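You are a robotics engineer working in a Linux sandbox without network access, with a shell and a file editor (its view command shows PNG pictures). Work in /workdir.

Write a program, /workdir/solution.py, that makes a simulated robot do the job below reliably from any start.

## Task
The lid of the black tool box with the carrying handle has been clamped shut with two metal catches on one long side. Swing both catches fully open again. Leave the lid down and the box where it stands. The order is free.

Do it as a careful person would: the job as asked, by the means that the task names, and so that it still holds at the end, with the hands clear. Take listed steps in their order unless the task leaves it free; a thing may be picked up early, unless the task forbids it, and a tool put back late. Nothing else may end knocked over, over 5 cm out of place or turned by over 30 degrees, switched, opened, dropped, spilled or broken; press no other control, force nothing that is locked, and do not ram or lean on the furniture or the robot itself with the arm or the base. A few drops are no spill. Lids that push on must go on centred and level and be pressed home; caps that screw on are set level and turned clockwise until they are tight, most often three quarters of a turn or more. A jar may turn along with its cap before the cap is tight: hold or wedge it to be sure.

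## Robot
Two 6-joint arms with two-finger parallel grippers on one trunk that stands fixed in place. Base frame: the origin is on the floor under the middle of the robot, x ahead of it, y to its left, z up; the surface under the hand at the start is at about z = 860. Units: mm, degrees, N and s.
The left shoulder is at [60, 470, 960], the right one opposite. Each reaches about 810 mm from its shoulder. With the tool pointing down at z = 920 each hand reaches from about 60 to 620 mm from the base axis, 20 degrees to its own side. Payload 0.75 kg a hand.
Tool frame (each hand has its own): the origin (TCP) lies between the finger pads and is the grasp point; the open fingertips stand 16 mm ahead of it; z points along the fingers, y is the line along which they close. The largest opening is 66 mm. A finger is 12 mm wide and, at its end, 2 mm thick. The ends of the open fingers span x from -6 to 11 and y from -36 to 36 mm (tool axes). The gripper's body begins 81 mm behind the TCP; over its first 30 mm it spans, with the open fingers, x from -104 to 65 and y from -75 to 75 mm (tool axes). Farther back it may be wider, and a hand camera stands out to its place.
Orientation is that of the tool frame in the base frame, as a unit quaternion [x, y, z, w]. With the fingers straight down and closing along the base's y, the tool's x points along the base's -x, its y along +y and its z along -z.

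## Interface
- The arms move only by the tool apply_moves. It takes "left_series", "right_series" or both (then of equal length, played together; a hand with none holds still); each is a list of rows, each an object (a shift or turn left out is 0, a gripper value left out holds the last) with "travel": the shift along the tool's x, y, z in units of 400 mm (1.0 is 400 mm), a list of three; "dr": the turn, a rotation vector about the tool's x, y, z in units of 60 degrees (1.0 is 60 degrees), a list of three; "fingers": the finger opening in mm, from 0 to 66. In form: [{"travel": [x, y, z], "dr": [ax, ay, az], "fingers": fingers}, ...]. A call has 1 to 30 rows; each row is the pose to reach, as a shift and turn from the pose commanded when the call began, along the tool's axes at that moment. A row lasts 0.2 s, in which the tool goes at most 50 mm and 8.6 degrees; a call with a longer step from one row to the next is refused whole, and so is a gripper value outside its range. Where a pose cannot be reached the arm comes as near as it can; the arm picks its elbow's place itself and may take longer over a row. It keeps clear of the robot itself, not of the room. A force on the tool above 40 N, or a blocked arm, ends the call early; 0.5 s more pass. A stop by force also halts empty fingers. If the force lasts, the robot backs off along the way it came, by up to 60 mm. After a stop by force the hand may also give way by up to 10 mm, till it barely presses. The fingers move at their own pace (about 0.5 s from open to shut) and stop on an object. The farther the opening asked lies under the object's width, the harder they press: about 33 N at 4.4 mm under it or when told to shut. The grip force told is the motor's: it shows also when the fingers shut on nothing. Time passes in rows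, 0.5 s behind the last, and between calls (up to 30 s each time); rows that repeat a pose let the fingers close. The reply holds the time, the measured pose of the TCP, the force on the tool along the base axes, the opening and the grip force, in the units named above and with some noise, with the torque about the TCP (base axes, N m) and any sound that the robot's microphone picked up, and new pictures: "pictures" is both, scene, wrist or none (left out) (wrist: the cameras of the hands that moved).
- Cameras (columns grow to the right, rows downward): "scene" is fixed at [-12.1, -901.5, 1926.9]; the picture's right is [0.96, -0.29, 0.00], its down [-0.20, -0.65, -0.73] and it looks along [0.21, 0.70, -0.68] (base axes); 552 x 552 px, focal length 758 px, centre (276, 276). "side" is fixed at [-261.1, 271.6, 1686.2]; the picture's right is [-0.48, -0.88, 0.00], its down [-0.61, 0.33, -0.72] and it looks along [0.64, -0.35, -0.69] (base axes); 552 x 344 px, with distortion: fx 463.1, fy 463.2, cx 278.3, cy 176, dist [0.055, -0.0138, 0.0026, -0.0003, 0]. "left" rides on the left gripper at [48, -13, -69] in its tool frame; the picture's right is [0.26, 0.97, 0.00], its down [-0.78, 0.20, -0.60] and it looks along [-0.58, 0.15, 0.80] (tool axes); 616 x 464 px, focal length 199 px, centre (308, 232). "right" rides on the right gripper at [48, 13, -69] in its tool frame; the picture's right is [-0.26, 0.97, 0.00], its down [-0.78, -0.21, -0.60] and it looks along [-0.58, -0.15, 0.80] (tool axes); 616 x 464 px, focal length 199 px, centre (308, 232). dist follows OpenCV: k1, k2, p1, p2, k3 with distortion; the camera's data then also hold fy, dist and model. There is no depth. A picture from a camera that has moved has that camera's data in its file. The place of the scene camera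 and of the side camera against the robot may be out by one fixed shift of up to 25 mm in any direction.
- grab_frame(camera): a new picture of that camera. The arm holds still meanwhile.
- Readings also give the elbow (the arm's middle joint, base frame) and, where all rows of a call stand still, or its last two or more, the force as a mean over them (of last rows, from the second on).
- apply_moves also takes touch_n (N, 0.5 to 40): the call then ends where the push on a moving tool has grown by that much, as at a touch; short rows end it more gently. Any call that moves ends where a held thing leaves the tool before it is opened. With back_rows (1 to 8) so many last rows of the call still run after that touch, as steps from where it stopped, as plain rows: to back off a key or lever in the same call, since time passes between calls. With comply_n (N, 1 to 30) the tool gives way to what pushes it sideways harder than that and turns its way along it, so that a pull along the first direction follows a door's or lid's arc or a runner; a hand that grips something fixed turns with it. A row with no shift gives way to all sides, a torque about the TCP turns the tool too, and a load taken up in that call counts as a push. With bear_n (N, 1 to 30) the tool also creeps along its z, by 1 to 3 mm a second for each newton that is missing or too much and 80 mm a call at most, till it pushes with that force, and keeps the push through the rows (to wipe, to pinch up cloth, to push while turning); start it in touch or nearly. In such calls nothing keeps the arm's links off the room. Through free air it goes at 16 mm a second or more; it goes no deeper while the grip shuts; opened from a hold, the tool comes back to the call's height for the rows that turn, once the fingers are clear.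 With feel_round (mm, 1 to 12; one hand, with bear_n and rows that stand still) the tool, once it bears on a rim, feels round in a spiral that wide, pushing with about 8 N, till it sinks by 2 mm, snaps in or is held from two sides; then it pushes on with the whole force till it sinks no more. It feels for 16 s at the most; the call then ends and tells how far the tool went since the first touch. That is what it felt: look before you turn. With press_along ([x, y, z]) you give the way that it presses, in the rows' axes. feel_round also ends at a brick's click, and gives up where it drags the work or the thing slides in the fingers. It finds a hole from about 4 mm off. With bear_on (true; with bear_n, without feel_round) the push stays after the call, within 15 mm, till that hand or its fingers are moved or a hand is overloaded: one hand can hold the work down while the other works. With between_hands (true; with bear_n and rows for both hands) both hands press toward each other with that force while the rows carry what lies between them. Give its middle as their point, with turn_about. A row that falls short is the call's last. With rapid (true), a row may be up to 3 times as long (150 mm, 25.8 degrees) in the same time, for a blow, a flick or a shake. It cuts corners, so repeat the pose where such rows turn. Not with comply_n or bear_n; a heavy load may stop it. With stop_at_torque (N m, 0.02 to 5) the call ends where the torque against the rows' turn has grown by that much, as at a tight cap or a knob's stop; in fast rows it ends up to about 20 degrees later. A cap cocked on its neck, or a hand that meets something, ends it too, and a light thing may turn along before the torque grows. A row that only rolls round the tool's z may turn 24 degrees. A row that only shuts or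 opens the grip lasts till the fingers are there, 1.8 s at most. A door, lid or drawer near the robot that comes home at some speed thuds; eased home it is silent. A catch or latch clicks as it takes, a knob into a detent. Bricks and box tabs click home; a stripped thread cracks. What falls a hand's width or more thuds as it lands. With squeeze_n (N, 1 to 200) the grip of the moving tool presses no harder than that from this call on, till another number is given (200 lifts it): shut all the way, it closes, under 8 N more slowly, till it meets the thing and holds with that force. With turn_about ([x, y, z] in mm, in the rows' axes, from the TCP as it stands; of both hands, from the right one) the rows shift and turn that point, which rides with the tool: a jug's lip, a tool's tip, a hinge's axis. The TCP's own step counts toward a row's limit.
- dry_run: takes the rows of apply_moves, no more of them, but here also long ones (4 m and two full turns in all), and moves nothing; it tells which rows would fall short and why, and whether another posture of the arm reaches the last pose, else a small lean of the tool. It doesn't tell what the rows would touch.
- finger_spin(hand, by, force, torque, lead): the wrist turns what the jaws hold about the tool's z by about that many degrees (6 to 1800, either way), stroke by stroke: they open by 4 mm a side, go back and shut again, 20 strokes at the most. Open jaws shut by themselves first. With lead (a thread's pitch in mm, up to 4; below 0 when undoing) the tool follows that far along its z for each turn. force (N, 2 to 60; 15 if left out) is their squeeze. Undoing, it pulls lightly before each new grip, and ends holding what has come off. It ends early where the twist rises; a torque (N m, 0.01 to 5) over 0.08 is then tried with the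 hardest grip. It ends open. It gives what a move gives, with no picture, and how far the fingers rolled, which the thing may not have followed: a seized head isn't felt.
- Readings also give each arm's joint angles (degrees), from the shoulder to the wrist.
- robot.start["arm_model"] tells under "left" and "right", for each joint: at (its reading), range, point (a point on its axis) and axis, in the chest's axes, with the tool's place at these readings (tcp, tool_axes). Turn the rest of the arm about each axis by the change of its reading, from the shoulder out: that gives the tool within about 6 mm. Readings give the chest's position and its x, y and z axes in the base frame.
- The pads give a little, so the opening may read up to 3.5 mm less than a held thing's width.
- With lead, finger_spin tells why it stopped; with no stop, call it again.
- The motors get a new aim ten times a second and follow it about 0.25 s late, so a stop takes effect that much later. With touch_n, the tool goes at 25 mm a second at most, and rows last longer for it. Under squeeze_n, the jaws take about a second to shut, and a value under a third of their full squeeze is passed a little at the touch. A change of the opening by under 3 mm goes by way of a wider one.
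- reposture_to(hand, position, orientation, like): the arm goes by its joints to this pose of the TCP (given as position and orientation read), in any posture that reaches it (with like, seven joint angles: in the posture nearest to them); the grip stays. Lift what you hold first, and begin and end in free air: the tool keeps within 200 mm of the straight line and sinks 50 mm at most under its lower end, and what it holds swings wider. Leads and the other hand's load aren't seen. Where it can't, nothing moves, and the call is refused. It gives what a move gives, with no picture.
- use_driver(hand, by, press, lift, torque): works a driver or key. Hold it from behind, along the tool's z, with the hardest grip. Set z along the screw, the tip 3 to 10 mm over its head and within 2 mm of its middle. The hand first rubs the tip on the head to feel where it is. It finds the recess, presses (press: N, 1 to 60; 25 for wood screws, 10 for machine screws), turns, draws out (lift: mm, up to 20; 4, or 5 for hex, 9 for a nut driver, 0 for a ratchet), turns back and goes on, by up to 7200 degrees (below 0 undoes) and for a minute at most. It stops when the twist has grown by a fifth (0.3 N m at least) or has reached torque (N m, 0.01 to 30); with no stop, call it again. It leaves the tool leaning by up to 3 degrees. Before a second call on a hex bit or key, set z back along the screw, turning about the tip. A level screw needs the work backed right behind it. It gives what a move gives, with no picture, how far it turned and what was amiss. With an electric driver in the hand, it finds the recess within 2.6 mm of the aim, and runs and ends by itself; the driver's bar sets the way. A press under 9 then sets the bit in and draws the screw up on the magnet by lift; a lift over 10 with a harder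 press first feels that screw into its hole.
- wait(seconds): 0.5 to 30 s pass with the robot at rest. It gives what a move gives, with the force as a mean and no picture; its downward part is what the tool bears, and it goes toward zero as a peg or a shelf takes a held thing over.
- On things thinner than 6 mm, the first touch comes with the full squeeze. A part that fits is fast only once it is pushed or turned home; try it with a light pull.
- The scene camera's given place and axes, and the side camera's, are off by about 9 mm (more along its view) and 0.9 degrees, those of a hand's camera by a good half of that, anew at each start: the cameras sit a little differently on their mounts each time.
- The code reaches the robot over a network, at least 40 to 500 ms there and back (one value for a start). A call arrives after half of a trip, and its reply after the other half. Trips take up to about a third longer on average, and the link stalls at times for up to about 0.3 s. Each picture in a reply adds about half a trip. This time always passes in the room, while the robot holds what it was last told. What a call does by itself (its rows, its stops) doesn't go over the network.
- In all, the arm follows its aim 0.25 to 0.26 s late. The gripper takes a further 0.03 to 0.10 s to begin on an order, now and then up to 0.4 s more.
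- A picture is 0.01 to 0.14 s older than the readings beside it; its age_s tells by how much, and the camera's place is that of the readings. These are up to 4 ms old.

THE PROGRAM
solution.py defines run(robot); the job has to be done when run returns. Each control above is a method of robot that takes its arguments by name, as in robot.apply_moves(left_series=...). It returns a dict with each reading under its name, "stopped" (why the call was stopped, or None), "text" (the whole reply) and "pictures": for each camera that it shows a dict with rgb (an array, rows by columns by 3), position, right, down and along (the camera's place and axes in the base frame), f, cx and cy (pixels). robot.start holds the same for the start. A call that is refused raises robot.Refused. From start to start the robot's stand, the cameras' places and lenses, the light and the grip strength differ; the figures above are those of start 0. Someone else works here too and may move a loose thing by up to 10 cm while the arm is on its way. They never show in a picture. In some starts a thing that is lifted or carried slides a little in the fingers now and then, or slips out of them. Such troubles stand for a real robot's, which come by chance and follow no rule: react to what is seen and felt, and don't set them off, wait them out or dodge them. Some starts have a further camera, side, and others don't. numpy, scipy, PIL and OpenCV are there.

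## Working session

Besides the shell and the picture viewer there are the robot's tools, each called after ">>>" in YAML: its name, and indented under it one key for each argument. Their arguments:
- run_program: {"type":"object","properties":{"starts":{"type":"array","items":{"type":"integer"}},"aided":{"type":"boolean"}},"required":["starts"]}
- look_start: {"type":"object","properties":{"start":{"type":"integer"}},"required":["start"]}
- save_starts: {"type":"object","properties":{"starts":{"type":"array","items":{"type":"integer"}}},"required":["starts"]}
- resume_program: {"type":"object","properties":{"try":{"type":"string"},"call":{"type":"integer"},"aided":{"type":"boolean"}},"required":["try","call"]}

Start 0 reads:
t: 0.0
left_position: [298.7, 293.5, 1137.0]
left_orientation: [0.0, 1.0, 0.003, -0.004]
left_ft_force: [0.3, -0.7, 0.3]
left_moment: [0.04, 0.03, 0.01]
left_gripper_width: 65.9
left_gripper_force: 0.1
left_joint angles: [36.5, -9.9, 0.0, 86.2, 0.0, 104.2, 36.4]
left_elbow: [66.0, 465.9, 1266.0]
right_position: [300.7, -469.7, 1158.1]
right_orientation: [0.001, 1.0, 0.001, -0.004]
right_ft_force: [-0.1, -0.6, 1.0]
right_moment: [0.0, -0.05, -0.01]
right_gripper_width: 65.9
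right_gripper_force: 0.0
right_joint angles: [0.0, -19.2, 0.0, 90.8, 0.1, 108.9, 0.1]
right_elbow: [18.0, -470.0, 1263.0]
chest position: [-0.1, 0.1, 959.9]
chest axes: [[1.0, 0.0, 0.0], [0.0, 1.0, 0.0], [0.0, 0.0, 1.0]]
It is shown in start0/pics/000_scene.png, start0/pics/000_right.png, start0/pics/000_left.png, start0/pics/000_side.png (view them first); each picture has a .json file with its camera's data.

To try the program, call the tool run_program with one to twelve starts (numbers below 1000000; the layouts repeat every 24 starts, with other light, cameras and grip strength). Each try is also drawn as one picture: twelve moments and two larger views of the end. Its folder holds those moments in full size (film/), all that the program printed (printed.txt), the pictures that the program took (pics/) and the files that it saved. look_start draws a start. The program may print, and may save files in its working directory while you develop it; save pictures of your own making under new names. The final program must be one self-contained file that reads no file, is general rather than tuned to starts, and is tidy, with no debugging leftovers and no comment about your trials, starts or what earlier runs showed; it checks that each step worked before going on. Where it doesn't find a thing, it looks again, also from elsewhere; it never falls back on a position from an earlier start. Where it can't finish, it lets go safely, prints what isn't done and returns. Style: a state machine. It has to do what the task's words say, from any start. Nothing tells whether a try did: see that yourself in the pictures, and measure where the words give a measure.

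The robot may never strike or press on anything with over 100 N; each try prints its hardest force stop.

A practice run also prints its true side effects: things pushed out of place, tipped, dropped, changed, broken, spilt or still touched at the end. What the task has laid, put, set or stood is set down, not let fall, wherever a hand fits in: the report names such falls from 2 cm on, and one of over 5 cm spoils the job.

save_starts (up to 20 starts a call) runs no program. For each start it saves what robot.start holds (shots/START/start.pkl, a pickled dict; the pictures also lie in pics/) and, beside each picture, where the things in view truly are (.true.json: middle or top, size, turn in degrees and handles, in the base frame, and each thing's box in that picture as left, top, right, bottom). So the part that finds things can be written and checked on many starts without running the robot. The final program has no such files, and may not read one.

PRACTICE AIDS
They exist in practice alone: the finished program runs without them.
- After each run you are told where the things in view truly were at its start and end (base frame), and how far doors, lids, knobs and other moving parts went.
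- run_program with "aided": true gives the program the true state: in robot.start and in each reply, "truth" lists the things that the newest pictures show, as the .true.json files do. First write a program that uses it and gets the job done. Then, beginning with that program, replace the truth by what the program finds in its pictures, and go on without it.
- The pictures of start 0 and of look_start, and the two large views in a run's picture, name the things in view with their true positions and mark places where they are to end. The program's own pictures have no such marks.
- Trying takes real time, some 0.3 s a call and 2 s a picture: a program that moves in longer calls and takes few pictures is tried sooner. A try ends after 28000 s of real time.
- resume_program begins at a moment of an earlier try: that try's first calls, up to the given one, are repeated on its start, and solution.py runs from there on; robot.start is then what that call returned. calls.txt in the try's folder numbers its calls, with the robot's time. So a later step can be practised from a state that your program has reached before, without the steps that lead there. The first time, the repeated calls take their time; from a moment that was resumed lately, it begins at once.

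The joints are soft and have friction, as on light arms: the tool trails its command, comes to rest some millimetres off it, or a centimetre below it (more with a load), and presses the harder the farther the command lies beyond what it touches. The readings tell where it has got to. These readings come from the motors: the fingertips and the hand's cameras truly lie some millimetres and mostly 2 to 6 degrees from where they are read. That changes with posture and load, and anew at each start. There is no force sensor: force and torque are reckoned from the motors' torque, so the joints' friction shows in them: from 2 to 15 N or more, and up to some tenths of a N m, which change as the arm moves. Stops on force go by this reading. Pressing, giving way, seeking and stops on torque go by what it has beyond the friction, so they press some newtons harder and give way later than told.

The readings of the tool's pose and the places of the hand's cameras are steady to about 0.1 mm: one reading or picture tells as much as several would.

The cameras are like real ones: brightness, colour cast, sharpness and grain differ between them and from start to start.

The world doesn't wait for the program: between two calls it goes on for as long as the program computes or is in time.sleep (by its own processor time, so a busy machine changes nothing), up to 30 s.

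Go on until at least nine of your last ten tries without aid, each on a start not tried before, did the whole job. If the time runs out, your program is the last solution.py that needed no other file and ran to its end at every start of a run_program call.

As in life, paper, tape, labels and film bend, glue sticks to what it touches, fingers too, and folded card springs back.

```bash
cd /workdir && ls -laR . | head -50 && cat start0/pics/*.json; nproc; free -g; python3 -c "import cv2, scipy, numpy; print(cv2.__version__, scipy.__version__, numpy.__version__)"; pip list 2>/dev/null
```

```text
.:
total 16
drwxr-xr-x  4 agent agent 4096 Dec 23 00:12 .
drwxr-xr-x 22 root  root  4096 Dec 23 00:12 ..
drwxr-xr-x  2 agent agent 4096 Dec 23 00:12 pics
drwxr-xr-x  3 agent agent 4096 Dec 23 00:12 start0

./pics:
total 8
drwxr-xr-x 2 agent agent 4096 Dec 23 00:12 .
drwxr-xr-x 4 agent agent 4096 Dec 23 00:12 ..

./start0:
total 12
drwxr-xr-x 3 agent agent 4096 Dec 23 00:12 .
drwxr-xr-x 4 agent agent 4096 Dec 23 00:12 ..
drwxr-xr-x 2 agent agent 4096 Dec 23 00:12 pics

./start0/pics:
total 1636
drwxr-xr-x 2 agent agent   4096 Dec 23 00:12 .
drwxr-xr-x 3 agent agent   4096 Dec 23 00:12 ..
-rw-r--r-- 1 agent agent    196 Jan  1  1970 000_left.json
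-rw-r--r-- 1 agent agent 425884 Jan  1  1970 000_left.png
-rw-r--r-- 1 agent agent    198 Jan  1  1970 000_right.json
-rw-r--r-- 1 agent agent 431800 Jan  1  1970 000_right.png
-rw-r--r-- 1 agent agent    197 Jan  1  1970 000_scene.json
-rw-r--r-- 1 agent agent 483394 Jan  1  1970 000_scene.png
-rw-r--r-- 1 agent agent    275 Jan  1  1970 000_side.json
-rw-r--r-- 1 agent agent 301597 Jan  1  1970 000_side.png
{"position": [251.7, 279.6, 1206.1], "right": [-0.2556, 0.9668, 0.0069], "down": [0.7797, 0.2018, 0.5928], "along": [0.5717, 0.1569, -0.8054], "f": 199.4, "cx": 308.0, "cy": 232.0, "age_s": 0.053}{"position": [253.5, -457.9, 1227.3], "right": [0.2584, 0.966, -0.0014], "down": [0.7792, -0.2076, 0.5914], "along": [0.5709, -0.1538, -0.8065], "f": 199.4, "cx": 308.0, "cy": 232.0, "age_s": 0.045}{"position": [-12.1, -901.5, 1926.9], "right": [0.9563, -0.2925, 0.0], "down": [-0.1997, -0.6529, -0.7306], "along": [0.2137, 0.6987, -0.6828], "f": 758.3, "cx": 276.0, "cy": 276.0, "age_s": 0.031}{"position": [-261.1, 271.6, 1686.2], "right": [-0.4779, -0.8784, 0.0], "down": [-0.6064, 0.3299, -0.7235], "along": [0.6355, -0.3458, -0.6903], "f": 463.1, "cx": 278.3, "cy": 176.0, "fy": 463.2, "dist": [0.055, -0.0138, 0.0026, -0.0003, 0], "model": "radial", "age_s": 0.04}2
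               total        used        free      shared  buff/cache   available
Mem:               3           0           3           0           0           3
Swap:              0           0           0
4.12.0 1.16.1 2.3.5
```

View /workdir/start0/pics/000_scene.png

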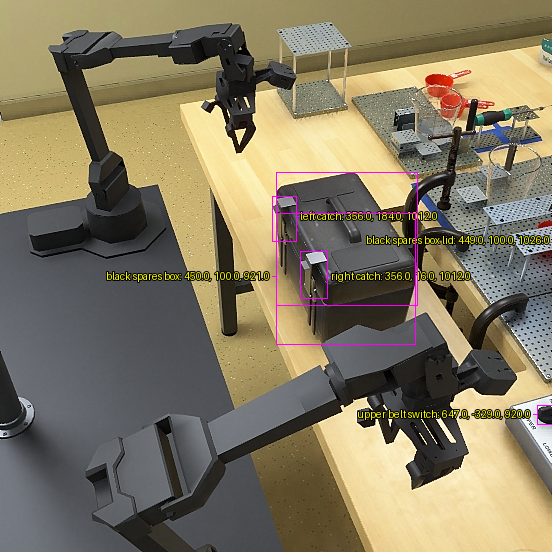

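View /workdir/start0/pics/000_right.png

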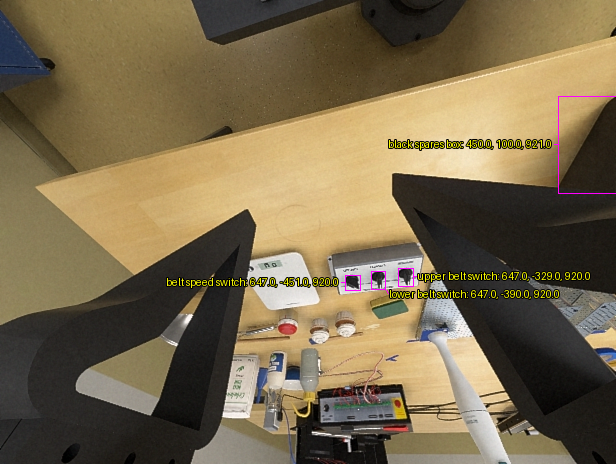

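View /workdir/start0/pics/000_left.png

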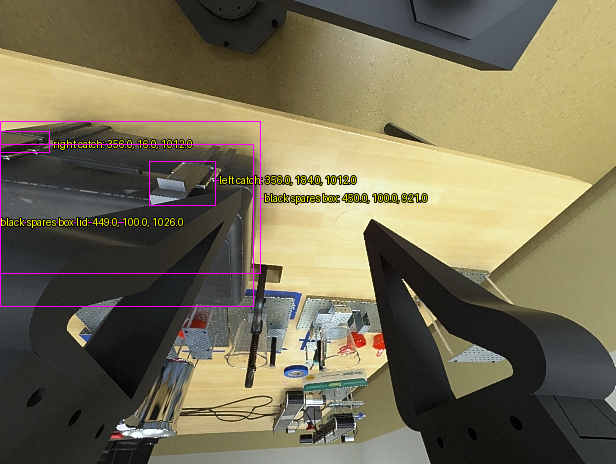

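View /workdir/start0/pics/000_side.png

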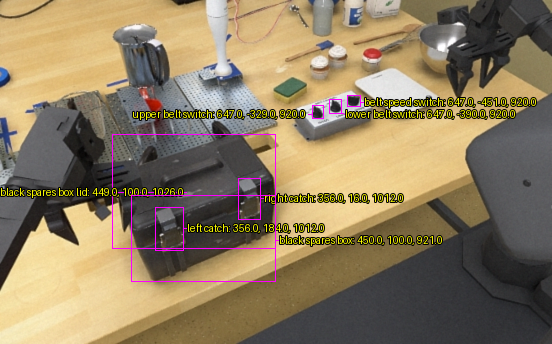

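>>> save_starts:
  starts: [0,1,2,3,4,5,6,7,8,9,10,11]

```text
shots/0: start.pkl, pics/000_scene.true.json, pics/000_right.true.json, pics/000_left.true.json, pics/000_side.true.json
shots/1: start.pkl, pics/000_scene.true.json, pics/000_right.true.json, pics/000_left.true.json, pics/000_side.true.json
shots/2: start.pkl, pics/000_scene.true.json, pics/000_right.true.json, pics/000_left.true.json, pics/000_side.true.json
shots/3: start.pkl, pics/000_scene.true.json, pics/000_right.true.json, pics/000_left.true.json, pics/000_side.true.json
shots/4: start.pkl, pics/000_scene.true.json, pics/000_right.true.json, pics/000_left.true.json, pics/000_side.true.json
shots/5: start.pkl, pics/000_scene.true.json, pics/000_right.true.json, pics/000_left.true.json, pics/000_side.true.json
shots/6: start.pkl, pics/000_scene.true.json, pics/000_right.true.json, pics/000_left.true.json, pics/000_side.true.json
shots/7: start.pkl, pics/000_scene.true.json, pics/000_right.true.json, pics/000_left.true.json, pics/000_side.true.json
shots/8: start.pkl, pics/000_scene.true.json, pics/000_right.true.json, pics/000_left.true.json, pics/000_side.true.json
shots/9: start.pkl, pics/000_scene.true.json, pics/000_right.true.json, pics/000_left.true.json, pics/000_side.true.json
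shots/10: start.pkl, pics/000_scene.true.json, pics/000_right.true.json, pics/000_left.true.json, pics/000_side.true.json
shots/11: start.pkl, pics/000_scene.true.json, pics/000_right.true.json, pics/000_left.true.json, pics/000_side.true.json
```

>>> save_starts:
  starts: [12,13,14,15,16,17,18,19,20,21,22,23]

```text
shots/12: start.pkl, pics/000_scene.true.json, pics/000_right.true.json, pics/000_left.true.json, pics/000_side.true.json
shots/13: start.pkl, pics/000_scene.true.json, pics/000_right.true.json, pics/000_left.true.json, pics/000_side.true.json
shots/14: start.pkl, pics/000_scene.true.json, pics/000_right.true.json, pics/000_left.true.json, pics/000_side.true.json
shots/15: start.pkl, pics/000_scene.true.json, pics/000_right.true.json, pics/000_left.true.json, pics/000_side.true.json
shots/16: start.pkl, pics/000_scene.true.json, pics/000_right.true.json, pics/000_left.true.json, pics/000_side.true.json
shots/17: start.pkl, pics/000_scene.true.json, pics/000_right.true.json, pics/000_left.true.json, pics/000_side.true.json
shots/18: start.pkl, pics/000_scene.true.json, pics/000_right.true.json, pics/000_left.true.json, pics/000_side.true.json
shots/19: start.pkl, pics/000_scene.true.json, pics/000_right.true.json, pics/000_left.true.json, pics/000_side.true.json
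shots/20: start.pkl, pics/000_scene.true.json, pics/000_right.true.json, pics/000_left.true.json, pics/000_side.true.json
shots/21: start.pkl, pics/000_scene.true.json, pics/000_right.true.json, pics/000_left.true.json, pics/000_side.true.json
shots/22: start.pkl, pics/000_scene.true.json, pics/000_right.true.json, pics/000_left.true.json, pics/000_side.true.json
shots/23: start.pkl, pics/000_scene.true.json, pics/000_right.true.json, pics/000_left.true.json, pics/000_side.true.json
```

```bash
cd /workdir; ls shots/0 shots/0/pics; cat shots/0/pics/000_scene.true.json; echo; python3 -c "
import pickle
s=pickle.load(open('shots/0/start.pkl','rb'))
for k,v in s.items():
    if k=='pictures':
        for c,p in v.items(): print(c,{a:(b if a!='rgb' else b.shape) for a,b in p.items()})
    else: print(k,repr(v))
"
```

```text
shots/0:
pics
start.pkl

shots/0/pics:
000_left.json
000_left.png
000_left.true.json
000_right.json
000_right.png
000_right.true.json
000_scene.json
000_scene.png
000_scene.true.json
000_side.json
000_side.png
000_side.true.json
{"time_s": 0.0, "things": [{"name": "left catch", "centre": [356.0, 184.0, 1012.0], "handles": [[345.0, 184.0, 1029.0]], "moves": "turns", "axis": [0.0, -1.0, 0.0], "pivot": [353.0, 184.0, 965.0], "now": -0.0, "shut_open": [0.0, 110.0], "box": [272, 196, 296, 241]}, {"name": "right catch", "centre": [356.0, 16.0, 1012.0], "handles": [[345.0, 16.0, 1029.0]], "moves": "turns", "axis": [0.0, -1.0, 0.0], "pivot": [353.0, 16.0, 965.0], "now": -0.0, "shut_open": [0.0, 110.0], "box": [300, 251, 327, 298]}, {"name": "black spares box lid", "centre": [449.0, 100.0, 1026.0], "handles": [[358.0, 100.0, 990.0]], "moves": "turns", "axis": [0.0, 1.0, 0.0], "pivot": [541.0, 100.0, 984.0], "now": -0.0, "shut_open": [0.0, 105.0], "box": [276, 172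, 417, 305]}, {"name": "black spares box", "centre": [450.0, 100.0, 921.0], "size": [300.0, 178.0, 123.0], "yaw": -90.0, "tilt": 0, "foot_top_z": [860.0, 983.0], "box": [276, 213, 415, 344]}, {"name": "belt speed switch", "centre": [647.0, -451.0, 920.0], "handles": [[647.0, -451.0, 928.0]], "moves": "turns", "axis": [0.0, 0.0, -1.0], "pivot": [647.0, -451.0, 911.0], "now": -45.0, "shut_open": [-45.0, 45.0]}, {"name": "lower belt switch", "centre": [647.0, -390.0, 920.0], "handles": [[647.0, -390.0, 928.0]], "moves": "turns", "axis": [0.0, 0.0, -1.0], "pivot": [647.0, -390.0, 911.0], "now": 0.0, "shut_open": [-50.0, 50.0]}, {"name": "upper belt switch", "centre": [647.0, -329.0, 920.0], "handles": [[647.0, -329.0, 928.0]], "moves": "turns", "axis": [0.0, 0.0, -1.0], "pivot": [647.0, -329.0, 911.0], "now": 0.0, "shut_open": [-50.0, 50.0], "box": [537, 405, 552, 424]}]}
stopped None
text 't: 0.0\nleft_position: [298.7, 293.5, 1137.0]\nleft_orientation: [0.0, 1.0, 0.003, -0.004]\nleft_ft_force: [0.3, -0.7, 0.3]\nleft_moment: [0.04, 0.03, 0.01]\nleft_gripper_width: 65.9\nleft_gripper_force: 0.1\nleft_joint angles: [36.5, -9.9, 0.0, 86.2, 0.0, 104.2, 36.4]\nleft_elbow: [66.0, 465.9, 1266.0]\nright_position: [300.7, -469.7, 1158.1]\nright_orientation: [0.001, 1.0, 0.001, -0.004]\nright_ft_force: [-0.1, -0.6, 1.0]\nright_moment: [0.0, -0.05, -0.01]\nright_gripper_width: 65.9\nright_gripper_force: 0.0\nright_joint angles: [0.0, -19.2, 0.0, 90.8, 0.1, 108.9, 0.1]\nright_elbow: [18.0, -470.0, 1263.0]\nchest position: [-0.1, 0.1, 959.9]\nchest axes: [[1.0, 0.0, 0.0], [0.0, 1.0, 0.0], [0.0, 0.0, 1.0]]'
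t 0.0
left_position [298.7, 293.5, 1137.0]
left_orientation [0.0, 1.0, 0.003, -0.004]
left_ft_force [0.3, -0.7, 0.3]
left_moment [0.04, 0.03, 0.01]
left_gripper_width 65.9
left_gripper_force 0.1
left_joint angles [36.5, -9.9, 0.0, 86.2, 0.0, 104.2, 36.4]
left_elbow [66.0, 465.9, 1266.0]
right_position [300.7, -469.7, 1158.1]
right_orientation [0.001, 1.0, 0.001, -0.004]
right_ft_force [-0.1, -0.6, 1.0]
right_moment [0.0, -0.05, -0.01]
right_gripper_width 65.9
right_gripper_force 0.0
right_joint angles [0.0, -19.2, 0.0, 90.8, 0.1, 108.9, 0.1]
right_elbow [18.0, -470.0, 1263.0]
chest position [-0.1, 0.1, 959.9]
chest axes [[1.0, 0.0, 0.0], [0.0, 1.0, 0.0], [0.0, 0.0, 1.0]]
scene {'position': array([ -12.1, -901.5, 1926.9]), 'right': array([ 0.9563, -0.2925,  0.    ]), 'down': array([-0.1997, -0.6529, -0.7306]), 'along': array([ 0.2137,  0.6987, -0.6828]), 'f': 758.3, 'cx': 276.0, 'cy': 276.0, 'age_s': 0.031, 'rgb': (552, 552, 3)}
right {'position': array([ 253.5, -457.9, 1227.3]), 'right': array([ 0.2584,  0.966 , -0.0014]), 'down': array([ 0.7792, -0.2076,  0.5914]), 'along': array([ 0.5709, -0.1538, -0.8065]), 'f': 199.4, 'cx': 308.0, 'cy': 232.0, 'age_s': 0.045, 'rgb': (464, 616, 3)}
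left {'position': array([ 251.7,  279.6, 1206.1]), 'right': array([-0.2556,  0.9668,  0.0069]), 'down': array([0.7797, 0.2018, 0.5928]), 'along': array([ 0.5717,  0.1569, -0.8054]), 'f': 199.4, 'cx': 308.0, 'cy': 232.0, 'age_s': 0.053, 'rgb': (464, 616, 3)}
side {'position': array([-261.1,  271.6, 1686.2]), 'right': array([-0.4779, -0.8784,  0.    ]), 'down': array([-0.6064,  0.3299, -0.7235]), 'along': array([ 0.6355, -0.3458, -0.6903]), 'f': 463.1, 'cx': 278.3, 'cy': 176.0, 'fy': 463.2, 'dist': array([ 0.055 , -0.0138,  0.0026, -0.0003,  0.    ]), 'model': 'radial', 'age_s': 0.04, 'rgb': (344, 552, 3)}
arm_model {'left': {'at': [36.5, -9.9, 0.0, 86.23, -0.03, 104.22, 36.39], 'range': [[-175.0, 175.0], [-104.0, 70.0], [0.0, 0.0], [2.0, 178.0], [-175.0, 175.0], [-105.0, 126.0], [-175.0, 175.0]], 'point': [[60.0, 470.0, -48.0], [60.0, 470.0, 0.0], [60.0, 470.0, 0.0], [65.7, 465.8, 305.8], [221.9, 350.2, 353.0], [300.0, 292.4, 376.7], [299.3, 293.0, 271.9]], 'axis': [[0.0, 0.0, -1.0], [0.5948, 0.8039, 0.0], [0.0, 0.0, 0.0], [0.5948, 0.8039, 0.0], [-0.7811, 0.5779, -0.2364], [0.5947, 0.804, 0.0006], [0.0073, -0.0061, 1.0]], 'slides': [False, False, False, False, False, False, False], 'tcp': [298.7, 293.6, 176.9], 'tool_axes': [[-1.0, 0.0008, 0.0065], [0.0009, 1.0, 0.0061], [-0.0065, 0.0061, -1.0]]}, 'right': {'at': [-0.02, -19.2, 0.0, 90.78, 0.08, 108.88, 0.1], 'range': [[-175.0, 175.0], [-104.0, 70.0], [0.0, 0.0], [2.0, 178.0], [-175.0, 175.0], [-105.0, 126.0], [-175.0, 175.0]], 'point': [[60.0, -470.0, -48.1], [60.0, -470.0, 0.0], [60.0, -470.0, 0.0], [17.6, -470.0, 302.9], [207.3, -470.1, 366.1], [302.2, -470.1, 397.7], [301.4, -470.0, 293.0]], 'axis': [[0.0, 0.0, 1.0], [0.0004, 1.0, 0.0], [0.0, 0.0, 0.0], [0.0004, 1.0, 0.0], [0.9488, -0.0004, 0.316], [0.0, 1.0, 0.0013],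 [-0.0081, 0.0013, -1.0]], 'slides': [False, False, False, False, False, False, False], 'tcp': [300.7, -469.8, 198.0], 'tool_axes': [[-1.0, 0.0026, 0.0073], [0.0026, 1.0, 0.0012], [-0.0073, 0.0013, -1.0]]}}
```

```bash
cd /workdir && cat > summary.py <<'E'
import pickle,json,glob,numpy as np,sys,os
from PIL import Image
ids=sorted(int(d) for d in os.listdir('shots'))
for i in ids:
    s=pickle.load(open(f'shots/{i}/start.pkl','rb'))
    th={}
    for f in glob.glob(f'shots/{i}/pics/*.true.json'):
        for t in json.load(open(f))['things']: th[t['name']]=t
    print('---',i,list(s['pictures']),s['left_position'],s['right_position'],s['chest position'], s['arm_model']['left']['point'][1], s['pictures']['scene']['position'],s['pictures']['scene']['f'], s['pictures']['left']['f'],s['pictures']['left']['rgb'].shape)
    for n,t in th.items():
        if 'catch' in n or 'box' in n: print('   ',{k:v for k,v in t.items() if k not in('box','moves')})
    print('    others:',[n for n in th if not('catch' in n or 'box' in n)])
E
python3 summary.py
```

```text
--- 0 ['scene', 'right', 'left', 'side'] [298.7, 293.5, 1137.0] [300.7, -469.7, 1158.1] [-0.1, 0.1, 959.9] [60.0, 470.0, 0.0] [ -12.1 -901.5 1926.9] 758.3 199.4 (464, 616, 3)
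    {'name': 'left catch', 'centre': [356.0, 184.0, 1012.0], 'handles': [[345.0, 184.0, 1029.0]], 'axis': [0.0, -1.0, 0.0], 'pivot': [353.0, 184.0, 965.0], 'now': -0.0, 'shut_open': [0.0, 110.0]}
    {'name': 'right catch', 'centre': [356.0, 16.0, 1012.0], 'handles': [[345.0, 16.0, 1029.0]], 'axis': [0.0, -1.0, 0.0], 'pivot': [353.0, 16.0, 965.0], 'now': -0.0, 'shut_open': [0.0, 110.0]}
    {'name': 'black spares box lid', 'centre': [449.0, 100.0, 1026.0], 'handles': [[358.0, 100.0, 990.0]], 'axis': [0.0, 1.0, 0.0], 'pivot': [541.0, 100.0, 984.0], 'now': -0.0, 'shut_open': [0.0, 105.0]}
    {'name': 'black spares box', 'centre': [450.0, 100.0, 921.0], 'size': [300.0, 178.0, 123.0], 'yaw': -90.0, 'tilt': 0, 'foot_top_z': [860.0, 983.0]}
    others: ['belt speed switch', 'lower belt switch', 'upper belt switch']
--- 1 ['scene', 'right', 'left', 'side'] [294.2, 198.2, 1136.9] [281.8, -70.9, 1135.5] [-0.0, 0.1, 959.9] [60.0, 470.0, 0.0] [ 240.7 -789.5 1640.3] 758.3 199.4 (464, 616, 3)
    {'name': 'left catch', 'centre': [406.0, 134.0, 1012.0], 'handles': [[395.0, 134.0, 1029.0]], 'axis': [0.0, -1.0, 0.0], 'pivot': [403.0, 134.0, 965.0], 'now': -0.0, 'shut_open': [0.0, 110.0]}
    {'name': 'right catch', 'centre': [406.0, -34.0, 1012.0], 'handles': [[395.0, -34.0, 1029.0]], 'axis': [0.0, -1.0, 0.0], 'pivot': [403.0, -34.0, 965.0], 'now': -0.0, 'shut_open': [0.0, 110.0]}
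    {'name': 'black spares box lid', 'centre': [499.0, 50.0, 1026.0], 'handles': [[408.0, 50.0, 990.0]], 'axis': [0.0, 1.0, 0.0], 'pivot': [591.0, 50.0, 984.0], 'now': -0.0, 'shut_open': [0.0, 105.0]}
    {'name': 'black spares box', 'centre': [500.0, 50.0, 921.0], 'size': [300.0, 178.0, 123.0], 'yaw': -90.0, 'tilt': 0, 'foot_top_z': [860.0, 983.0]}
    others: []
--- 2 ['scene', 'right', 'left', 'side'] [305.9, 285.5, 1136.6] [300.4, -470.4, 1159.0] [-0.1, -0.1, 960.1] [60.0, 470.0, 0.0] [-319.1  280.3 1530.5] 563.2 199.4 (464, 616, 3)
    {'name': 'left catch', 'centre': [406.0, 184.0, 1012.0], 'handles': [[395.0, 184.0, 1029.0]], 'axis': [0.0, -1.0, 0.0], 'pivot': [403.0, 184.0, 965.0], 'now': -0.0, 'shut_open': [0.0, 110.0]}
    {'name': 'right catch', 'centre': [406.0, 16.0, 1012.0], 'handles': [[395.0, 16.0, 1029.0]], 'axis': [0.0, -1.0, 0.0], 'pivot': [403.0, 16.0, 965.0], 'now': -0.0, 'shut_open': [0.0, 110.0]}
    {'name': 'black spares box lid', 'centre': [499.0, 100.0, 1026.0], 'handles': [[408.0, 100.0, 990.0]], 'axis': [0.0, 1.0, 0.0], 'pivot': [591.0, 100.0, 984.0], 'now': -0.0, 'shut_open': [0.0, 105.0]}
    {'name': 'black spares box', 'centre': [500.0, 100.0, 921.0], 'size': [300.0, 178.0, 123.0], 'yaw': -90.0, 'tilt': 0, 'foot_top_z': [860.0, 983.0]}
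    others: []
--- 3 ['scene', 'right', 'left', 'side'] [319.5, 271.0, 1136.6] [300.6, -470.1, 1158.1] [0.0, -0.1, 960.0] [60.0, 470.0, 0.0] [-188.8  372.1 1650.3] 657.0 199.4 (464, 616, 3)
    {'name': 'left catch', 'centre': [356.0, 184.0, 1012.0], 'handles': [[345.0, 184.0, 1029.0]], 'axis': [0.0, -1.0, 0.0], 'pivot': [353.0, 184.0, 965.0], 'now': -0.0, 'shut_open': [0.0, 110.0]}
    {'name': 'right catch', 'centre': [356.0, 16.0, 1012.0], 'handles': [[345.0, 16.0, 1029.0]], 'axis': [0.0, -1.0, 0.0], 'pivot': [353.0, 16.0, 965.0], 'now': -0.0, 'shut_open': [0.0, 110.0]}
    {'name': 'black spares box lid', 'centre': [449.0, 100.0, 1026.0], 'handles': [[358.0, 100.0, 990.0]], 'axis': [0.0, 1.0, 0.0], 'pivot': [541.0, 100.0, 984.0], 'now': -0.0, 'shut_open': [0.0, 105.0]}
    {'name': 'black spares box', 'centre': [450.0, 100.0, 921.0], 'size': [300.0, 178.0, 123.0], 'yaw': -90.0, 'tilt': 0, 'foot_top_z': [860.0, 983.0]}
    others: ['belt speed switch', 'lower belt switch', 'upright clamp handle', 'upper belt switch']
--- 4 ['scene', 'right', 'left', 'side'] [295.0, 196.6, 1157.8] [278.2, -82.5, 1135.3] [0.0, 0.1, 960.0] [60.0, 470.0, 0.0] [ 278.9 -756.7 1694.7] 758.3 199.4 (464, 616, 3)
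    {'name': 'left catch', 'centre': [406.0, 134.0, 1012.0], 'handles': [[395.0, 134.0, 1029.0]], 'axis': [0.0, -1.0, 0.0], 'pivot': [403.0, 134.0, 965.0], 'now': -0.0, 'shut_open': [0.0, 110.0]}
    {'name': 'right catch', 'centre': [406.0, -34.0, 1012.0], 'handles': [[395.0, -34.0, 1029.0]], 'axis': [0.0, -1.0, 0.0], 'pivot': [403.0, -34.0, 965.0], 'now': -0.0, 'shut_open': [0.0, 110.0]}
    {'name': 'black spares box lid', 'centre': [499.0, 50.0, 1026.0], 'handles': [[408.0, 50.0, 990.0]], 'axis': [0.0, 1.0, 0.0], 'pivot': [591.0, 50.0, 984.0], 'now': -0.0, 'shut_open': [0.0, 105.0]}
    {'name': 'black spares box', 'centre': [500.0, 50.0, 921.0], 'size': [300.0, 178.0, 123.0], 'yaw': -90.0, 'tilt': 0, 'foot_top_z': [860.0, 983.0]}
    others: []
--- 5 ['scene', 'right', 'left', 'side'] [283.2, 213.7, 1173.2] [300.7, -469.9, 1158.4] [0.1, 0.0, 959.9] [60.0, 470.0, 0.0] [ 616.2 -547.7 1692.8] 758.3 199.4 (464, 616, 3)
    {'name': 'left catch', 'centre': [406.0, 184.0, 1012.0], 'handles': [[395.0, 184.0, 1029.0]], 'axis': [0.0, -1.0, 0.0], 'pivot': [403.0, 184.0, 965.0], 'now': -0.0, 'shut_open': [0.0, 110.0]}
    {'name': 'right catch', 'centre': [406.0, 16.0, 1012.0], 'handles': [[395.0, 16.0, 1029.0]], 'axis': [0.0, -1.0, 0.0], 'pivot': [403.0, 16.0, 965.0], 'now': -0.0, 'shut_open': [0.0, 110.0]}
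    {'name': 'black spares box lid', 'centre': [499.0, 100.0, 1026.0], 'handles': [[408.0, 100.0, 990.0]], 'axis': [0.0, 1.0, 0.0], 'pivot': [591.0, 100.0, 984.0], 'now': -0.0, 'shut_open': [0.0, 105.0]}
    {'name': 'black spares box', 'centre': [500.0, 100.0, 921.0], 'size': [300.0, 178.0, 123.0], 'yaw': -90.0, 'tilt': 0, 'foot_top_z': [860.0, 983.0]}
    others: []
--- 6 ['scene', 'right', 'left', 'side'] [274.7, 224.2, 1136.9] [300.4, -469.9, 1158.1] [-0.2, -0.0, 959.9] [60.0, 470.0, 0.0] [  83.7 -676.6 1664.4] 640.3 199.4 (464, 616, 3)
    {'name': 'left catch', 'centre': [356.0, 184.0, 1012.0], 'handles': [[345.0, 184.0, 1029.0]], 'axis': [0.0, -1.0, 0.0], 'pivot': [353.0, 184.0, 965.0], 'now': -0.0, 'shut_open': [0.0, 110.0]}
    {'name': 'right catch', 'centre': [356.0, 16.0, 1012.0], 'handles': [[345.0, 16.0, 1029.0]], 'axis': [0.0, -1.0, 0.0], 'pivot': [353.0, 16.0, 965.0], 'now': -0.0, 'shut_open': [0.0, 110.0]}
    {'name': 'black spares box lid', 'centre': [449.0, 100.0, 1026.0], 'handles': [[358.0, 100.0, 990.0]], 'axis': [0.0, 1.0, 0.0], 'pivot': [541.0, 100.0, 984.0], 'now': -0.0, 'shut_open': [0.0, 105.0]}
    {'name': 'black spares box', 'centre': [450.0, 100.0, 921.0], 'size': [300.0, 178.0, 123.0], 'yaw': -90.0, 'tilt': 0, 'foot_top_z': [860.0, 983.0]}
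    others: ['belt speed switch', 'lower belt switch', 'upper belt switch']
--- 7 ['scene', 'right', 'left', 'side'] [308.3, 174.6, 1166.0] [285.3, -55.3, 1136.4] [0.1, -0.0, 959.9] [60.0, 470.0, 0.0] [ 414.8 -452.2 1483.5] 757.1 199.4 (464, 616, 3)
    {'name': 'left catch', 'centre': [406.0, 134.0, 1012.0], 'handles': [[395.0, 134.0, 1029.0]], 'axis': [0.0, -1.0, 0.0], 'pivot': [404.0, 134.0, 965.0], 'now': -0.0, 'shut_open': [0.0, 110.0]}
    {'name': 'right catch', 'centre': [406.0, -34.0, 1012.0], 'handles': [[395.0, -34.0, 1029.0]], 'axis': [0.0, -1.0, 0.0], 'pivot': [403.0, -34.0, 965.0], 'now': -0.0, 'shut_open': [0.0, 110.0]}
    {'name': 'black spares box lid', 'centre': [499.0, 50.0, 1026.0], 'handles': [[408.0, 50.0, 990.0]], 'axis': [0.0, 1.0, 0.0], 'pivot': [591.0, 50.0, 984.0], 'now': -0.0, 'shut_open': [0.0, 105.0]}
    {'name': 'black spares box', 'centre': [500.0, 50.0, 921.0], 'size': [300.0, 178.0, 123.0], 'yaw': -90.0, 'tilt': 0, 'foot_top_z': [860.0, 983.0]}
    others: []
--- 8 ['scene', 'right', 'left', 'side'] [359.0, 344.7, 1136.7] [300.4, -470.0, 1158.1] [-0.0, 0.3, 960.1] [60.0, 470.0, 0.0] [  24.  -570.2 1753.4] 635.2 199.4 (464, 616, 3)
    {'name': 'left catch', 'centre': [406.0, 184.0, 1012.0], 'handles': [[395.0, 184.0, 1029.0]], 'axis': [0.0, -1.0, 0.0], 'pivot': [403.0, 184.0, 965.0], 'now': -0.0, 'shut_open': [0.0, 110.0]}
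    {'name': 'right catch', 'centre': [406.0, 16.0, 1012.0], 'handles': [[395.0, 16.0, 1029.0]], 'axis': [0.0, -1.0, 0.0], 'pivot': [403.0, 16.0, 965.0], 'now': -0.0, 'shut_open': [0.0, 110.0]}
    {'name': 'black spares box lid', 'centre': [499.0, 100.0, 1026.0], 'handles': [[408.0, 100.0, 990.0]], 'axis': [0.0, 1.0, 0.0], 'pivot': [591.0, 100.0, 984.0], 'now': -0.0, 'shut_open': [0.0, 105.0]}
    {'name': 'black spares box', 'centre': [500.0, 100.0, 921.0], 'size': [300.0, 178.0, 123.0], 'yaw': -90.0, 'tilt': 0, 'foot_top_z': [860.0, 983.0]}
    others: []
--- 9 ['scene', 'right', 'left', 'side'] [297.8, 192.7, 1136.1] [284.0, -60.2, 1135.1] [-0.0, -0.0, 959.9] [60.0, 470.0, 0.0] [ 498.  -707.3 1705.3] 758.3 199.4 (464, 616, 3)
    {'name': 'left catch', 'centre': [406.0, 134.0, 1012.0], 'handles': [[395.0, 134.0, 1029.0]], 'axis': [0.0, -1.0, 0.0], 'pivot': [403.0, 134.0, 965.0], 'now': -0.0, 'shut_open': [0.0, 110.0]}
    {'name': 'right catch', 'centre': [406.0, -34.0, 1012.0], 'handles': [[395.0, -34.0, 1029.0]], 'axis': [0.0, -1.0, 0.0], 'pivot': [403.0, -34.0, 965.0], 'now': -0.0, 'shut_open': [0.0, 110.0]}
    {'name': 'black spares box lid', 'centre': [499.0, 50.0, 1026.0], 'handles': [[408.0, 50.0, 990.0]], 'axis': [0.0, 1.0, 0.0], 'pivot': [591.0, 50.0, 984.0], 'now': -0.0, 'shut_open': [0.0, 105.0]}
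    {'name': 'black spares box', 'centre': [500.0, 50.0, 921.0], 'size': [300.0, 178.0, 123.0], 'yaw': -90.0, 'tilt': 0, 'foot_top_z': [860.0, 983.0]}
    others: []
--- 10 ['scene', 'right', 'left', 'side'] [293.2, 199.7, 1136.2] [300.5, -470.0, 1158.1] [-0.1, -0.2, 960.1] [60.0, 470.0, 0.0] [  49.6 -668.6 1679.5] 671.3 199.4 (464, 616, 3)
    {'name': 'left catch', 'centre': [406.0, 184.0, 1012.0], 'handles': [[395.0, 184.0, 1029.0]], 'axis': [0.0, -1.0, 0.0], 'pivot': [403.0, 184.0, 965.0], 'now': -0.0, 'shut_open': [0.0, 110.0]}
    {'name': 'right catch', 'centre': [406.0, 16.0, 1012.0], 'handles': [[395.0, 16.0, 1029.0]], 'axis': [0.0, -1.0, 0.0], 'pivot': [403.0, 16.0, 965.0], 'now': -0.0, 'shut_open': [0.0, 110.0]}
    {'name': 'black spares box lid', 'centre': [499.0, 100.0, 1026.0], 'handles': [[408.0, 100.0, 990.0]], 'axis': [0.0, 1.0, 0.0], 'pivot': [591.0, 100.0, 984.0], 'now': -0.0, 'shut_open': [0.0, 105.0]}
    {'name': 'black spares box', 'centre': [500.0, 100.0, 921.0], 'size': [300.0, 178.0, 123.0], 'yaw': -90.0, 'tilt': 0, 'foot_top_z': [860.0, 983.0]}
    others: []
--- 11 ['scene', 'right', 'left', 'side'] [284.8, 210.9, 1136.6] [273.0, -97.9, 1135.5] [0.0, 0.0, 959.9] [60.0, 470.0, 0.0] [ 253.6 -483.5 1471. ] 758.3 199.4 (464, 616, 3)
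    {'name': 'left catch', 'centre': [406.0, 134.0, 1012.0], 'handles': [[395.0, 134.0, 1029.0]], 'axis': [0.0, -1.0, 0.0], 'pivot': [404.0, 134.0, 965.0], 'now': -0.0, 'shut_open': [0.0, 110.0]}
    {'name': 'right catch', 'centre': [406.0, -34.0, 1012.0], 'handles': [[395.0, -34.0, 1029.0]], 'axis': [0.0, -1.0, 0.0], 'pivot': [403.0, -34.0, 965.0], 'now': -0.0, 'shut_open': [0.0, 110.0]}
    {'name': 'black spares box lid', 'centre': [499.0, 50.0, 1026.0], 'handles': [[408.0, 50.0, 990.0]], 'axis': [0.0, 1.0, 0.0], 'pivot': [591.0, 50.0, 984.0], 'now': -0.0, 'shut_open': [0.0, 105.0]}
    {'name': 'black spares box', 'centre': [500.0, 50.0, 921.0], 'size': [300.0, 178.0, 123.0], 'yaw': -90.0, 'tilt': 0, 'foot_top_z': [860.0, 983.0]}
    others: []
--- 12 ['scene', 'right', 'left', 'side'] [306.5, 285.4, 1137.0] [300.3, -469.9, 1157.9] [-0.0, 0.1, 960.1] [60.0, 470.0, 0.0] [ 374.7 -535.3 1777.8] 758.3 199.4 (464, 616, 3)
    {'name': 'left catch', 'centre': [406.0, 184.0, 1012.0], 'handles': [[395.0, 184.0, 1029.0]], 'axis': [0.0, -1.0, 0.0], 'pivot': [403.0, 184.0, 965.0], 'now': -0.0, 'shut_open': [0.0, 110.0]}
    {'name': 'right catch', 'centre': [406.0, 16.0, 1012.0], 'handles': [[395.0, 16.0, 1029.0]], 'axis': [0.0, -1.0, 0.0], 'pivot': [403.0, 16.0, 965.0], 'now': -0.0, 'shut_open': [0.0, 110.0]}
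    {'name': 'black spares box lid', 'centre': [499.0, 100.0, 1026.0], 'handles': [[408.0, 100.0, 990.0]], 'axis': [0.0, 1.0, 0.0], 'pivot': [591.0, 100.0, 984.0], 'now': -0.0, 'shut_open': [0.0, 105.0]}
    {'name': 'black spares box', 'centre': [500.0, 100.0, 921.0], 'size': [300.0, 178.0, 123.0], 'yaw': -90.0, 'tilt': 0, 'foot_top_z': [860.0, 983.0]}
    others: []
--- 13 ['scene', 'right', 'left', 'side'] [306.6, 285.7, 1136.8] [300.3, -469.8, 1158.1] [-0.1, -0.0, 960.1] [60.0, 470.0, 0.0] [-281.3  317.9 1559.7] 573.3 199.4 (464, 616, 3)
    {'name': 'left catch', 'centre': [406.0, 184.0, 1012.0], 'handles': [[395.0, 184.0, 1029.0]], 'axis': [0.0, -1.0, 0.0], 'pivot': [403.0, 184.0, 965.0], 'now': -0.0, 'shut_open': [0.0, 110.0]}
    {'name': 'right catch', 'centre': [406.0, 16.0, 1012.0], 'handles': [[395.0, 16.0, 1029.0]], 'axis': [0.0, -1.0, 0.0], 'pivot': [403.0, 16.0, 965.0], 'now': -0.0, 'shut_open': [0.0, 110.0]}
    {'name': 'black spares box lid', 'centre': [499.0, 100.0, 1026.0], 'handles': [[408.0, 100.0, 990.0]], 'axis': [0.0, 1.0, 0.0], 'pivot': [591.0, 100.0, 984.0], 'now': -0.0, 'shut_open': [0.0, 105.0]}
    {'name': 'black spares box', 'centre': [500.0, 100.0, 921.0], 'size': [300.0, 178.0, 123.0], 'yaw': -90.0, 'tilt': 0, 'foot_top_z': [860.0, 983.0]}
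    others: []
--- 14 ['scene', 'right', 'left', 'side'] [332.8, 318.3, 1137.1] [300.5, -470.0, 1158.1] [-0.0, -0.0, 960.0] [60.0, 470.0, 0.0] [-374.2  645.5 1799.3] 758.3 199.4 (464, 616, 3)
    {'name': 'left catch', 'centre': [406.0, 184.0, 1012.0], 'handles': [[395.0, 184.0, 1029.0]], 'axis': [0.0, -1.0, 0.0], 'pivot': [403.0, 184.0, 965.0], 'now': -0.0, 'shut_open': [0.0, 110.0]}
    {'name': 'right catch', 'centre': [406.0, 16.0, 1012.0], 'handles': [[395.0, 16.0, 1029.0]], 'axis': [0.0, -1.0, 0.0], 'pivot': [403.0, 16.0, 965.0], 'now': -0.0, 'shut_open': [0.0, 110.0]}
    {'name': 'black spares box lid', 'centre': [499.0, 100.0, 1026.0], 'handles': [[408.0, 100.0, 990.0]], 'axis': [0.0, 1.0, 0.0], 'pivot': [591.0, 100.0, 984.0], 'now': -0.0, 'shut_open': [0.0, 105.0]}
    {'name': 'black spares box', 'centre': [500.0, 100.0, 921.0], 'size': [300.0, 178.0, 123.0], 'yaw': -90.0, 'tilt': 0, 'foot_top_z': [860.0, 983.0]}
    others: []
--- 15 ['scene', 'right', 'left', 'side'] [277.4, 220.9, 1137.0] [300.7, -469.8, 1158.4] [-0.2, 0.0, 960.3] [60.0, 470.0, 0.0] [ 669.5 -815.4 1935.6] 758.3 199.4 (464, 616, 3)
    {'name': 'left catch', 'centre': [406.0, 184.0, 1012.0], 'handles': [[395.0, 184.0, 1029.0]], 'axis': [0.0, -1.0, 0.0], 'pivot': [403.0, 184.0, 965.0], 'now': -0.0, 'shut_open': [0.0, 110.0]}
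    {'name': 'right catch', 'centre': [406.0, 16.0, 1012.0], 'handles': [[395.0, 16.0, 1029.0]], 'axis': [0.0, -1.0, 0.0], 'pivot': [403.0, 16.0, 965.0], 'now': -0.0, 'shut_open': [0.0, 110.0]}
    {'name': 'black spares box lid', 'centre': [499.0, 100.0, 1026.0], 'handles': [[408.0, 100.0, 990.0]], 'axis': [0.0, 1.0, 0.0], 'pivot': [591.0, 100.0, 984.0], 'now': -0.0, 'shut_open': [0.0, 105.0]}
    {'name': 'black spares box', 'centre': [500.0, 100.0, 921.0], 'size': [300.0, 178.0, 123.0], 'yaw': -90.0, 'tilt': 0, 'foot_top_z': [860.0, 983.0]}
    others: []
--- 16 ['scene', 'right', 'left', 'side'] [274.2, 225.4, 1166.4] [283.8, -63.5, 1135.2] [0.2, 0.1, 959.9] [60.0, 470.0, 0.0] [ -85.   312.4 1628.3] 758.3 199.4 (464, 616, 3)
    {'name': 'left catch', 'centre': [406.0, 184.0, 1012.0], 'handles': [[395.0, 184.0, 1029.0]], 'axis': [0.0, -1.0, 0.0], 'pivot': [404.0, 184.0, 965.0], 'now': -0.0, 'shut_open': [0.0, 110.0]}
    {'name': 'right catch', 'centre': [406.0, 16.0, 1012.0], 'handles': [[395.0, 16.0, 1029.0]], 'axis': [0.0, -1.0, 0.0], 'pivot': [404.0, 16.0, 965.0], 'now': -0.0, 'shut_open': [0.0, 110.0]}
    {'name': 'black spares box lid', 'centre': [499.0, 100.0, 1026.0], 'handles': [[408.0, 100.0, 990.0]], 'axis': [0.0, 1.0, 0.0], 'pivot': [591.0, 100.0, 984.0], 'now': -0.0, 'shut_open': [0.0, 105.0]}
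    {'name': 'black spares box', 'centre': [500.0, 100.0, 921.0], 'size': [300.0, 178.0, 123.0], 'yaw': -90.0, 'tilt': 0, 'foot_top_z': [860.0, 983.0]}
    others: []
--- 17 ['scene', 'right', 'left', 'side'] [308.4, 283.2, 1137.5] [300.7, -469.7, 1157.8] [-0.0, -0.0, 959.9] [60.0, 470.0, 0.0] [ 103.5 -635.5 1695.3] 593.9 199.4 (464, 616, 3)
    {'name': 'left catch', 'centre': [406.0, 184.0, 1012.0], 'handles': [[395.0, 184.0, 1029.0]], 'axis': [0.0, -1.0, 0.0], 'pivot': [403.0, 184.0, 965.0], 'now': -0.0, 'shut_open': [0.0, 110.0]}
    {'name': 'right catch', 'centre': [406.0, 16.0, 1012.0], 'handles': [[395.0, 16.0, 1029.0]], 'axis': [0.0, -1.0, 0.0], 'pivot': [403.0, 16.0, 965.0], 'now': -0.0, 'shut_open': [0.0, 110.0]}
    {'name': 'black spares box lid', 'centre': [499.0, 100.0, 1026.0], 'handles': [[408.0, 100.0, 990.0]], 'axis': [0.0, 1.0, 0.0], 'pivot': [591.0, 100.0, 984.0], 'now': -0.0, 'shut_open': [0.0, 105.0]}
    {'name': 'black spares box', 'centre': [500.0, 100.0, 921.0], 'size': [300.0, 178.0, 123.0], 'yaw': -90.0, 'tilt': 0, 'foot_top_z': [860.0, 983.0]}
    others: []
--- 18 ['scene', 'right', 'left', 'side'] [293.5, 199.4, 1136.5] [285.7, -55.1, 1135.0] [-0.1, 0.0, 960.0] [60.0, 470.0, 0.0] [-208.9  388.2 1458.7] 758.3 199.4 (464, 616, 3)
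    {'name': 'left catch', 'centre': [406.0, 184.0, 1012.0], 'handles': [[395.0, 184.0, 1029.0]], 'axis': [0.0, -1.0, 0.0], 'pivot': [404.0, 184.0, 965.0], 'now': -0.0, 'shut_open': [0.0, 110.0]}
    {'name': 'right catch', 'centre': [406.0, 16.0, 1012.0], 'handles': [[395.0, 16.0, 1029.0]], 'axis': [0.0, -1.0, 0.0], 'pivot': [404.0, 16.0, 965.0], 'now': -0.0, 'shut_open': [0.0, 110.0]}
    {'name': 'black spares box lid', 'centre': [499.0, 100.0, 1026.0], 'handles': [[408.0, 100.0, 990.0]], 'axis': [0.0, 1.0, 0.0], 'pivot': [591.0, 100.0, 984.0], 'now': -0.0, 'shut_open': [0.0, 105.0]}
    {'name': 'black spares box', 'centre': [500.0, 100.0, 921.0], 'size': [300.0, 178.0, 123.0], 'yaw': -90.0, 'tilt': 0, 'foot_top_z': [860.0, 983.0]}
    others: []
--- 19 ['scene', 'right', 'left', 'side'] [287.3, 207.8, 1136.5] [300.3, -470.6, 1158.4] [-0.0, 0.0, 960.0] [60.0, 470.0, 0.0] [  54.7 -744.8 1586.8] 755.0 199.4 (464, 616, 3)
    {'name': 'left catch', 'centre': [406.0, 184.0, 1012.0], 'handles': [[395.0, 184.0, 1029.0]], 'axis': [0.0, -1.0, 0.0], 'pivot': [403.0, 184.0, 965.0], 'now': -0.0, 'shut_open': [0.0, 110.0]}
    {'name': 'right catch', 'centre': [406.0, 16.0, 1012.0], 'handles': [[395.0, 16.0, 1029.0]], 'axis': [0.0, -1.0, 0.0], 'pivot': [403.0, 16.0, 965.0], 'now': -0.0, 'shut_open': [0.0, 110.0]}
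    {'name': 'black spares box lid', 'centre': [499.0, 100.0, 1026.0], 'handles': [[408.0, 100.0, 990.0]], 'axis': [0.0, 1.0, 0.0], 'pivot': [591.0, 100.0, 984.0], 'now': -0.0, 'shut_open': [0.0, 105.0]}
    {'name': 'black spares box', 'centre': [500.0, 100.0, 921.0], 'size': [300.0, 178.0, 123.0], 'yaw': -90.0, 'tilt': 0, 'foot_top_z': [860.0, 983.0]}
    others: []
--- 20 ['scene', 'right', 'left', 'side'] [278.8, 219.6, 1136.2] [282.7, -65.2, 1135.2] [0.0, 0.1, 959.9] [60.0, 470.0, 0.0] [ 549.1 -324.2 1544.4] 758.3 199.4 (464, 616, 3)
    {'name': 'left catch', 'centre': [406.0, 184.0, 1012.0], 'handles': [[395.0, 184.0, 1029.0]], 'axis': [0.0, -1.0, 0.0], 'pivot': [404.0, 184.0, 965.0], 'now': -0.0, 'shut_open': [0.0, 110.0]}
    {'name': 'right catch', 'centre': [406.0, 16.0, 1012.0], 'handles': [[395.0, 16.0, 1029.0]], 'axis': [0.0, -1.0, 0.0], 'pivot': [404.0, 16.0, 965.0], 'now': -0.0, 'shut_open': [0.0, 110.0]}
    {'name': 'black spares box lid', 'centre': [499.0, 100.0, 1026.0], 'handles': [[408.0, 100.0, 990.0]], 'axis': [0.0, 1.0, 0.0], 'pivot': [591.0, 100.0, 984.0], 'now': -0.0, 'shut_open': [0.0, 105.0]}
    {'name': 'black spares box', 'centre': [500.0, 100.0, 921.0], 'size': [300.0, 178.0, 123.0], 'yaw': -90.0, 'tilt': 0, 'foot_top_z': [860.0, 983.0]}
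    others: []
--- 21 ['scene', 'right', 'left', 'side'] [290.2, 204.6, 1157.4] [300.5, -470.1, 1158.4] [0.1, 0.1, 959.9] [60.0, 470.0, 0.0] [ 600.6 -676.3 1593.7] 758.3 199.4 (464, 616, 3)
    {'name': 'left catch', 'centre': [406.0, 184.0, 1012.0], 'handles': [[395.0, 184.0, 1029.0]], 'axis': [0.0, -1.0, 0.0], 'pivot': [403.0, 184.0, 965.0], 'now': -0.0, 'shut_open': [0.0, 110.0]}
    {'name': 'right catch', 'centre': [406.0, 16.0, 1012.0], 'handles': [[395.0, 16.0, 1029.0]], 'axis': [0.0, -1.0, 0.0], 'pivot': [403.0, 16.0, 965.0], 'now': -0.0, 'shut_open': [0.0, 110.0]}
    {'name': 'black spares box lid', 'centre': [499.0, 100.0, 1026.0], 'handles': [[408.0, 100.0, 990.0]], 'axis': [0.0, 1.0, 0.0], 'pivot': [591.0, 100.0, 984.0], 'now': -0.0, 'shut_open': [0.0, 105.0]}
    {'name': 'black spares box', 'centre': [500.0, 100.0, 921.0], 'size': [300.0, 178.0, 123.0], 'yaw': -90.0, 'tilt': 0, 'foot_top_z': [860.0, 983.0]}
    others: []
--- 22 ['scene', 'right', 'left', 'side'] [289.5, 204.9, 1136.0] [300.4, -470.3, 1157.9] [-0.1, -0.2, 960.0] [60.0, 470.0, 0.0] [ 531.5 -669.6 1642.7] 688.8 199.4 (464, 616, 3)
    {'name': 'left catch', 'centre': [406.0, 184.0, 1012.0], 'handles': [[395.0, 184.0, 1029.0]], 'axis': [0.0, -1.0, 0.0], 'pivot': [403.0, 184.0, 965.0], 'now': -0.0, 'shut_open': [0.0, 110.0]}
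    {'name': 'right catch', 'centre': [406.0, 16.0, 1012.0], 'handles': [[395.0, 16.0, 1029.0]], 'axis': [0.0, -1.0, 0.0], 'pivot': [403.0, 16.0, 965.0], 'now': -0.0, 'shut_open': [0.0, 110.0]}
    {'name': 'black spares box lid', 'centre': [499.0, 100.0, 1026.0], 'handles': [[408.0, 100.0, 990.0]], 'axis': [0.0, 1.0, 0.0], 'pivot': [591.0, 100.0, 984.0], 'now': -0.0, 'shut_open': [0.0, 105.0]}
    {'name': 'black spares box', 'centre': [500.0, 100.0, 921.0], 'size': [300.0, 178.0, 123.0], 'yaw': -90.0, 'tilt': 0, 'foot_top_z': [860.0, 983.0]}
    others: []
--- 23 ['scene', 'right', 'left', 'side'] [273.6, 225.5, 1137.1] [300.1, -469.6, 1157.9] [0.1, -0.1, 959.9] [60.0, 470.0, 0.0] [  30.1 -728.6 1578.9] 758.3 199.4 (464, 616, 3)
    {'name': 'left catch', 'centre': [406.0, 184.0, 1012.0], 'handles': [[395.0, 184.0, 1029.0]], 'axis': [0.0, -1.0, 0.0], 'pivot': [403.0, 184.0, 965.0], 'now': -0.0, 'shut_open': [0.0, 110.0]}
    {'name': 'right catch', 'centre': [406.0, 16.0, 1012.0], 'handles': [[395.0, 16.0, 1029.0]], 'axis': [0.0, -1.0, 0.0], 'pivot': [403.0, 16.0, 965.0], 'now': -0.0, 'shut_open': [0.0, 110.0]}
    {'name': 'black spares box lid', 'centre': [499.0, 100.0, 1026.0], 'handles': [[408.0, 100.0, 990.0]], 'axis': [0.0, 1.0, 0.0], 'pivot': [591.0, 100.0, 984.0], 'now': -0.0, 'shut_open': [0.0, 105.0]}
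    {'name': 'black spares box', 'centre': [500.0, 100.0, 921.0], 'size': [300.0, 178.0, 123.0], 'yaw': -90.0, 'tilt': 0, 'foot_top_z': [860.0, 983.0]}
    others: []
```

```bash
cd /workdir && mkdir -p v && cat > mont.py <<'E'
import pickle,numpy as np,sys,cv2
def mont(ims,cols):
    h=max(i.shape[0] for i in ims); w=max(i.shape[1] for i in ims)
    rows=(len(ims)+cols-1)//cols
    M=np.zeros((rows*h,cols*w,3),np.uint8)
    for k,i in enumerate(ims):
        M[k//cols*h:k//cols*h+i.shape[0],k%cols*w:k%cols*w+i.shape[1]]=i
    return M
if __name__=='__main__':
  for cam in ['scene','side','left']:
    for part in (0,1):
        ims=[]
        for i in range(part*12,part*12+12):
            s=pickle.load(open(f'shots/{i}/start.pkl','rb'))
            im=s['pictures'][cam]['rgb'][:,:,::-1].copy()
            cv2.putText(im,str(i),(5,25),0,1,(0,0,255),2)
            ims.append(im)
        cv2.imwrite(f'v/m_{cam}{part}.jpg',mont(ims,4))
E
python3 mont.py
```

```text
(no output)
```

View /workdir/v/m_scene0.jpg

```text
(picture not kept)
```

View /workdir/v/m_scene1.jpg

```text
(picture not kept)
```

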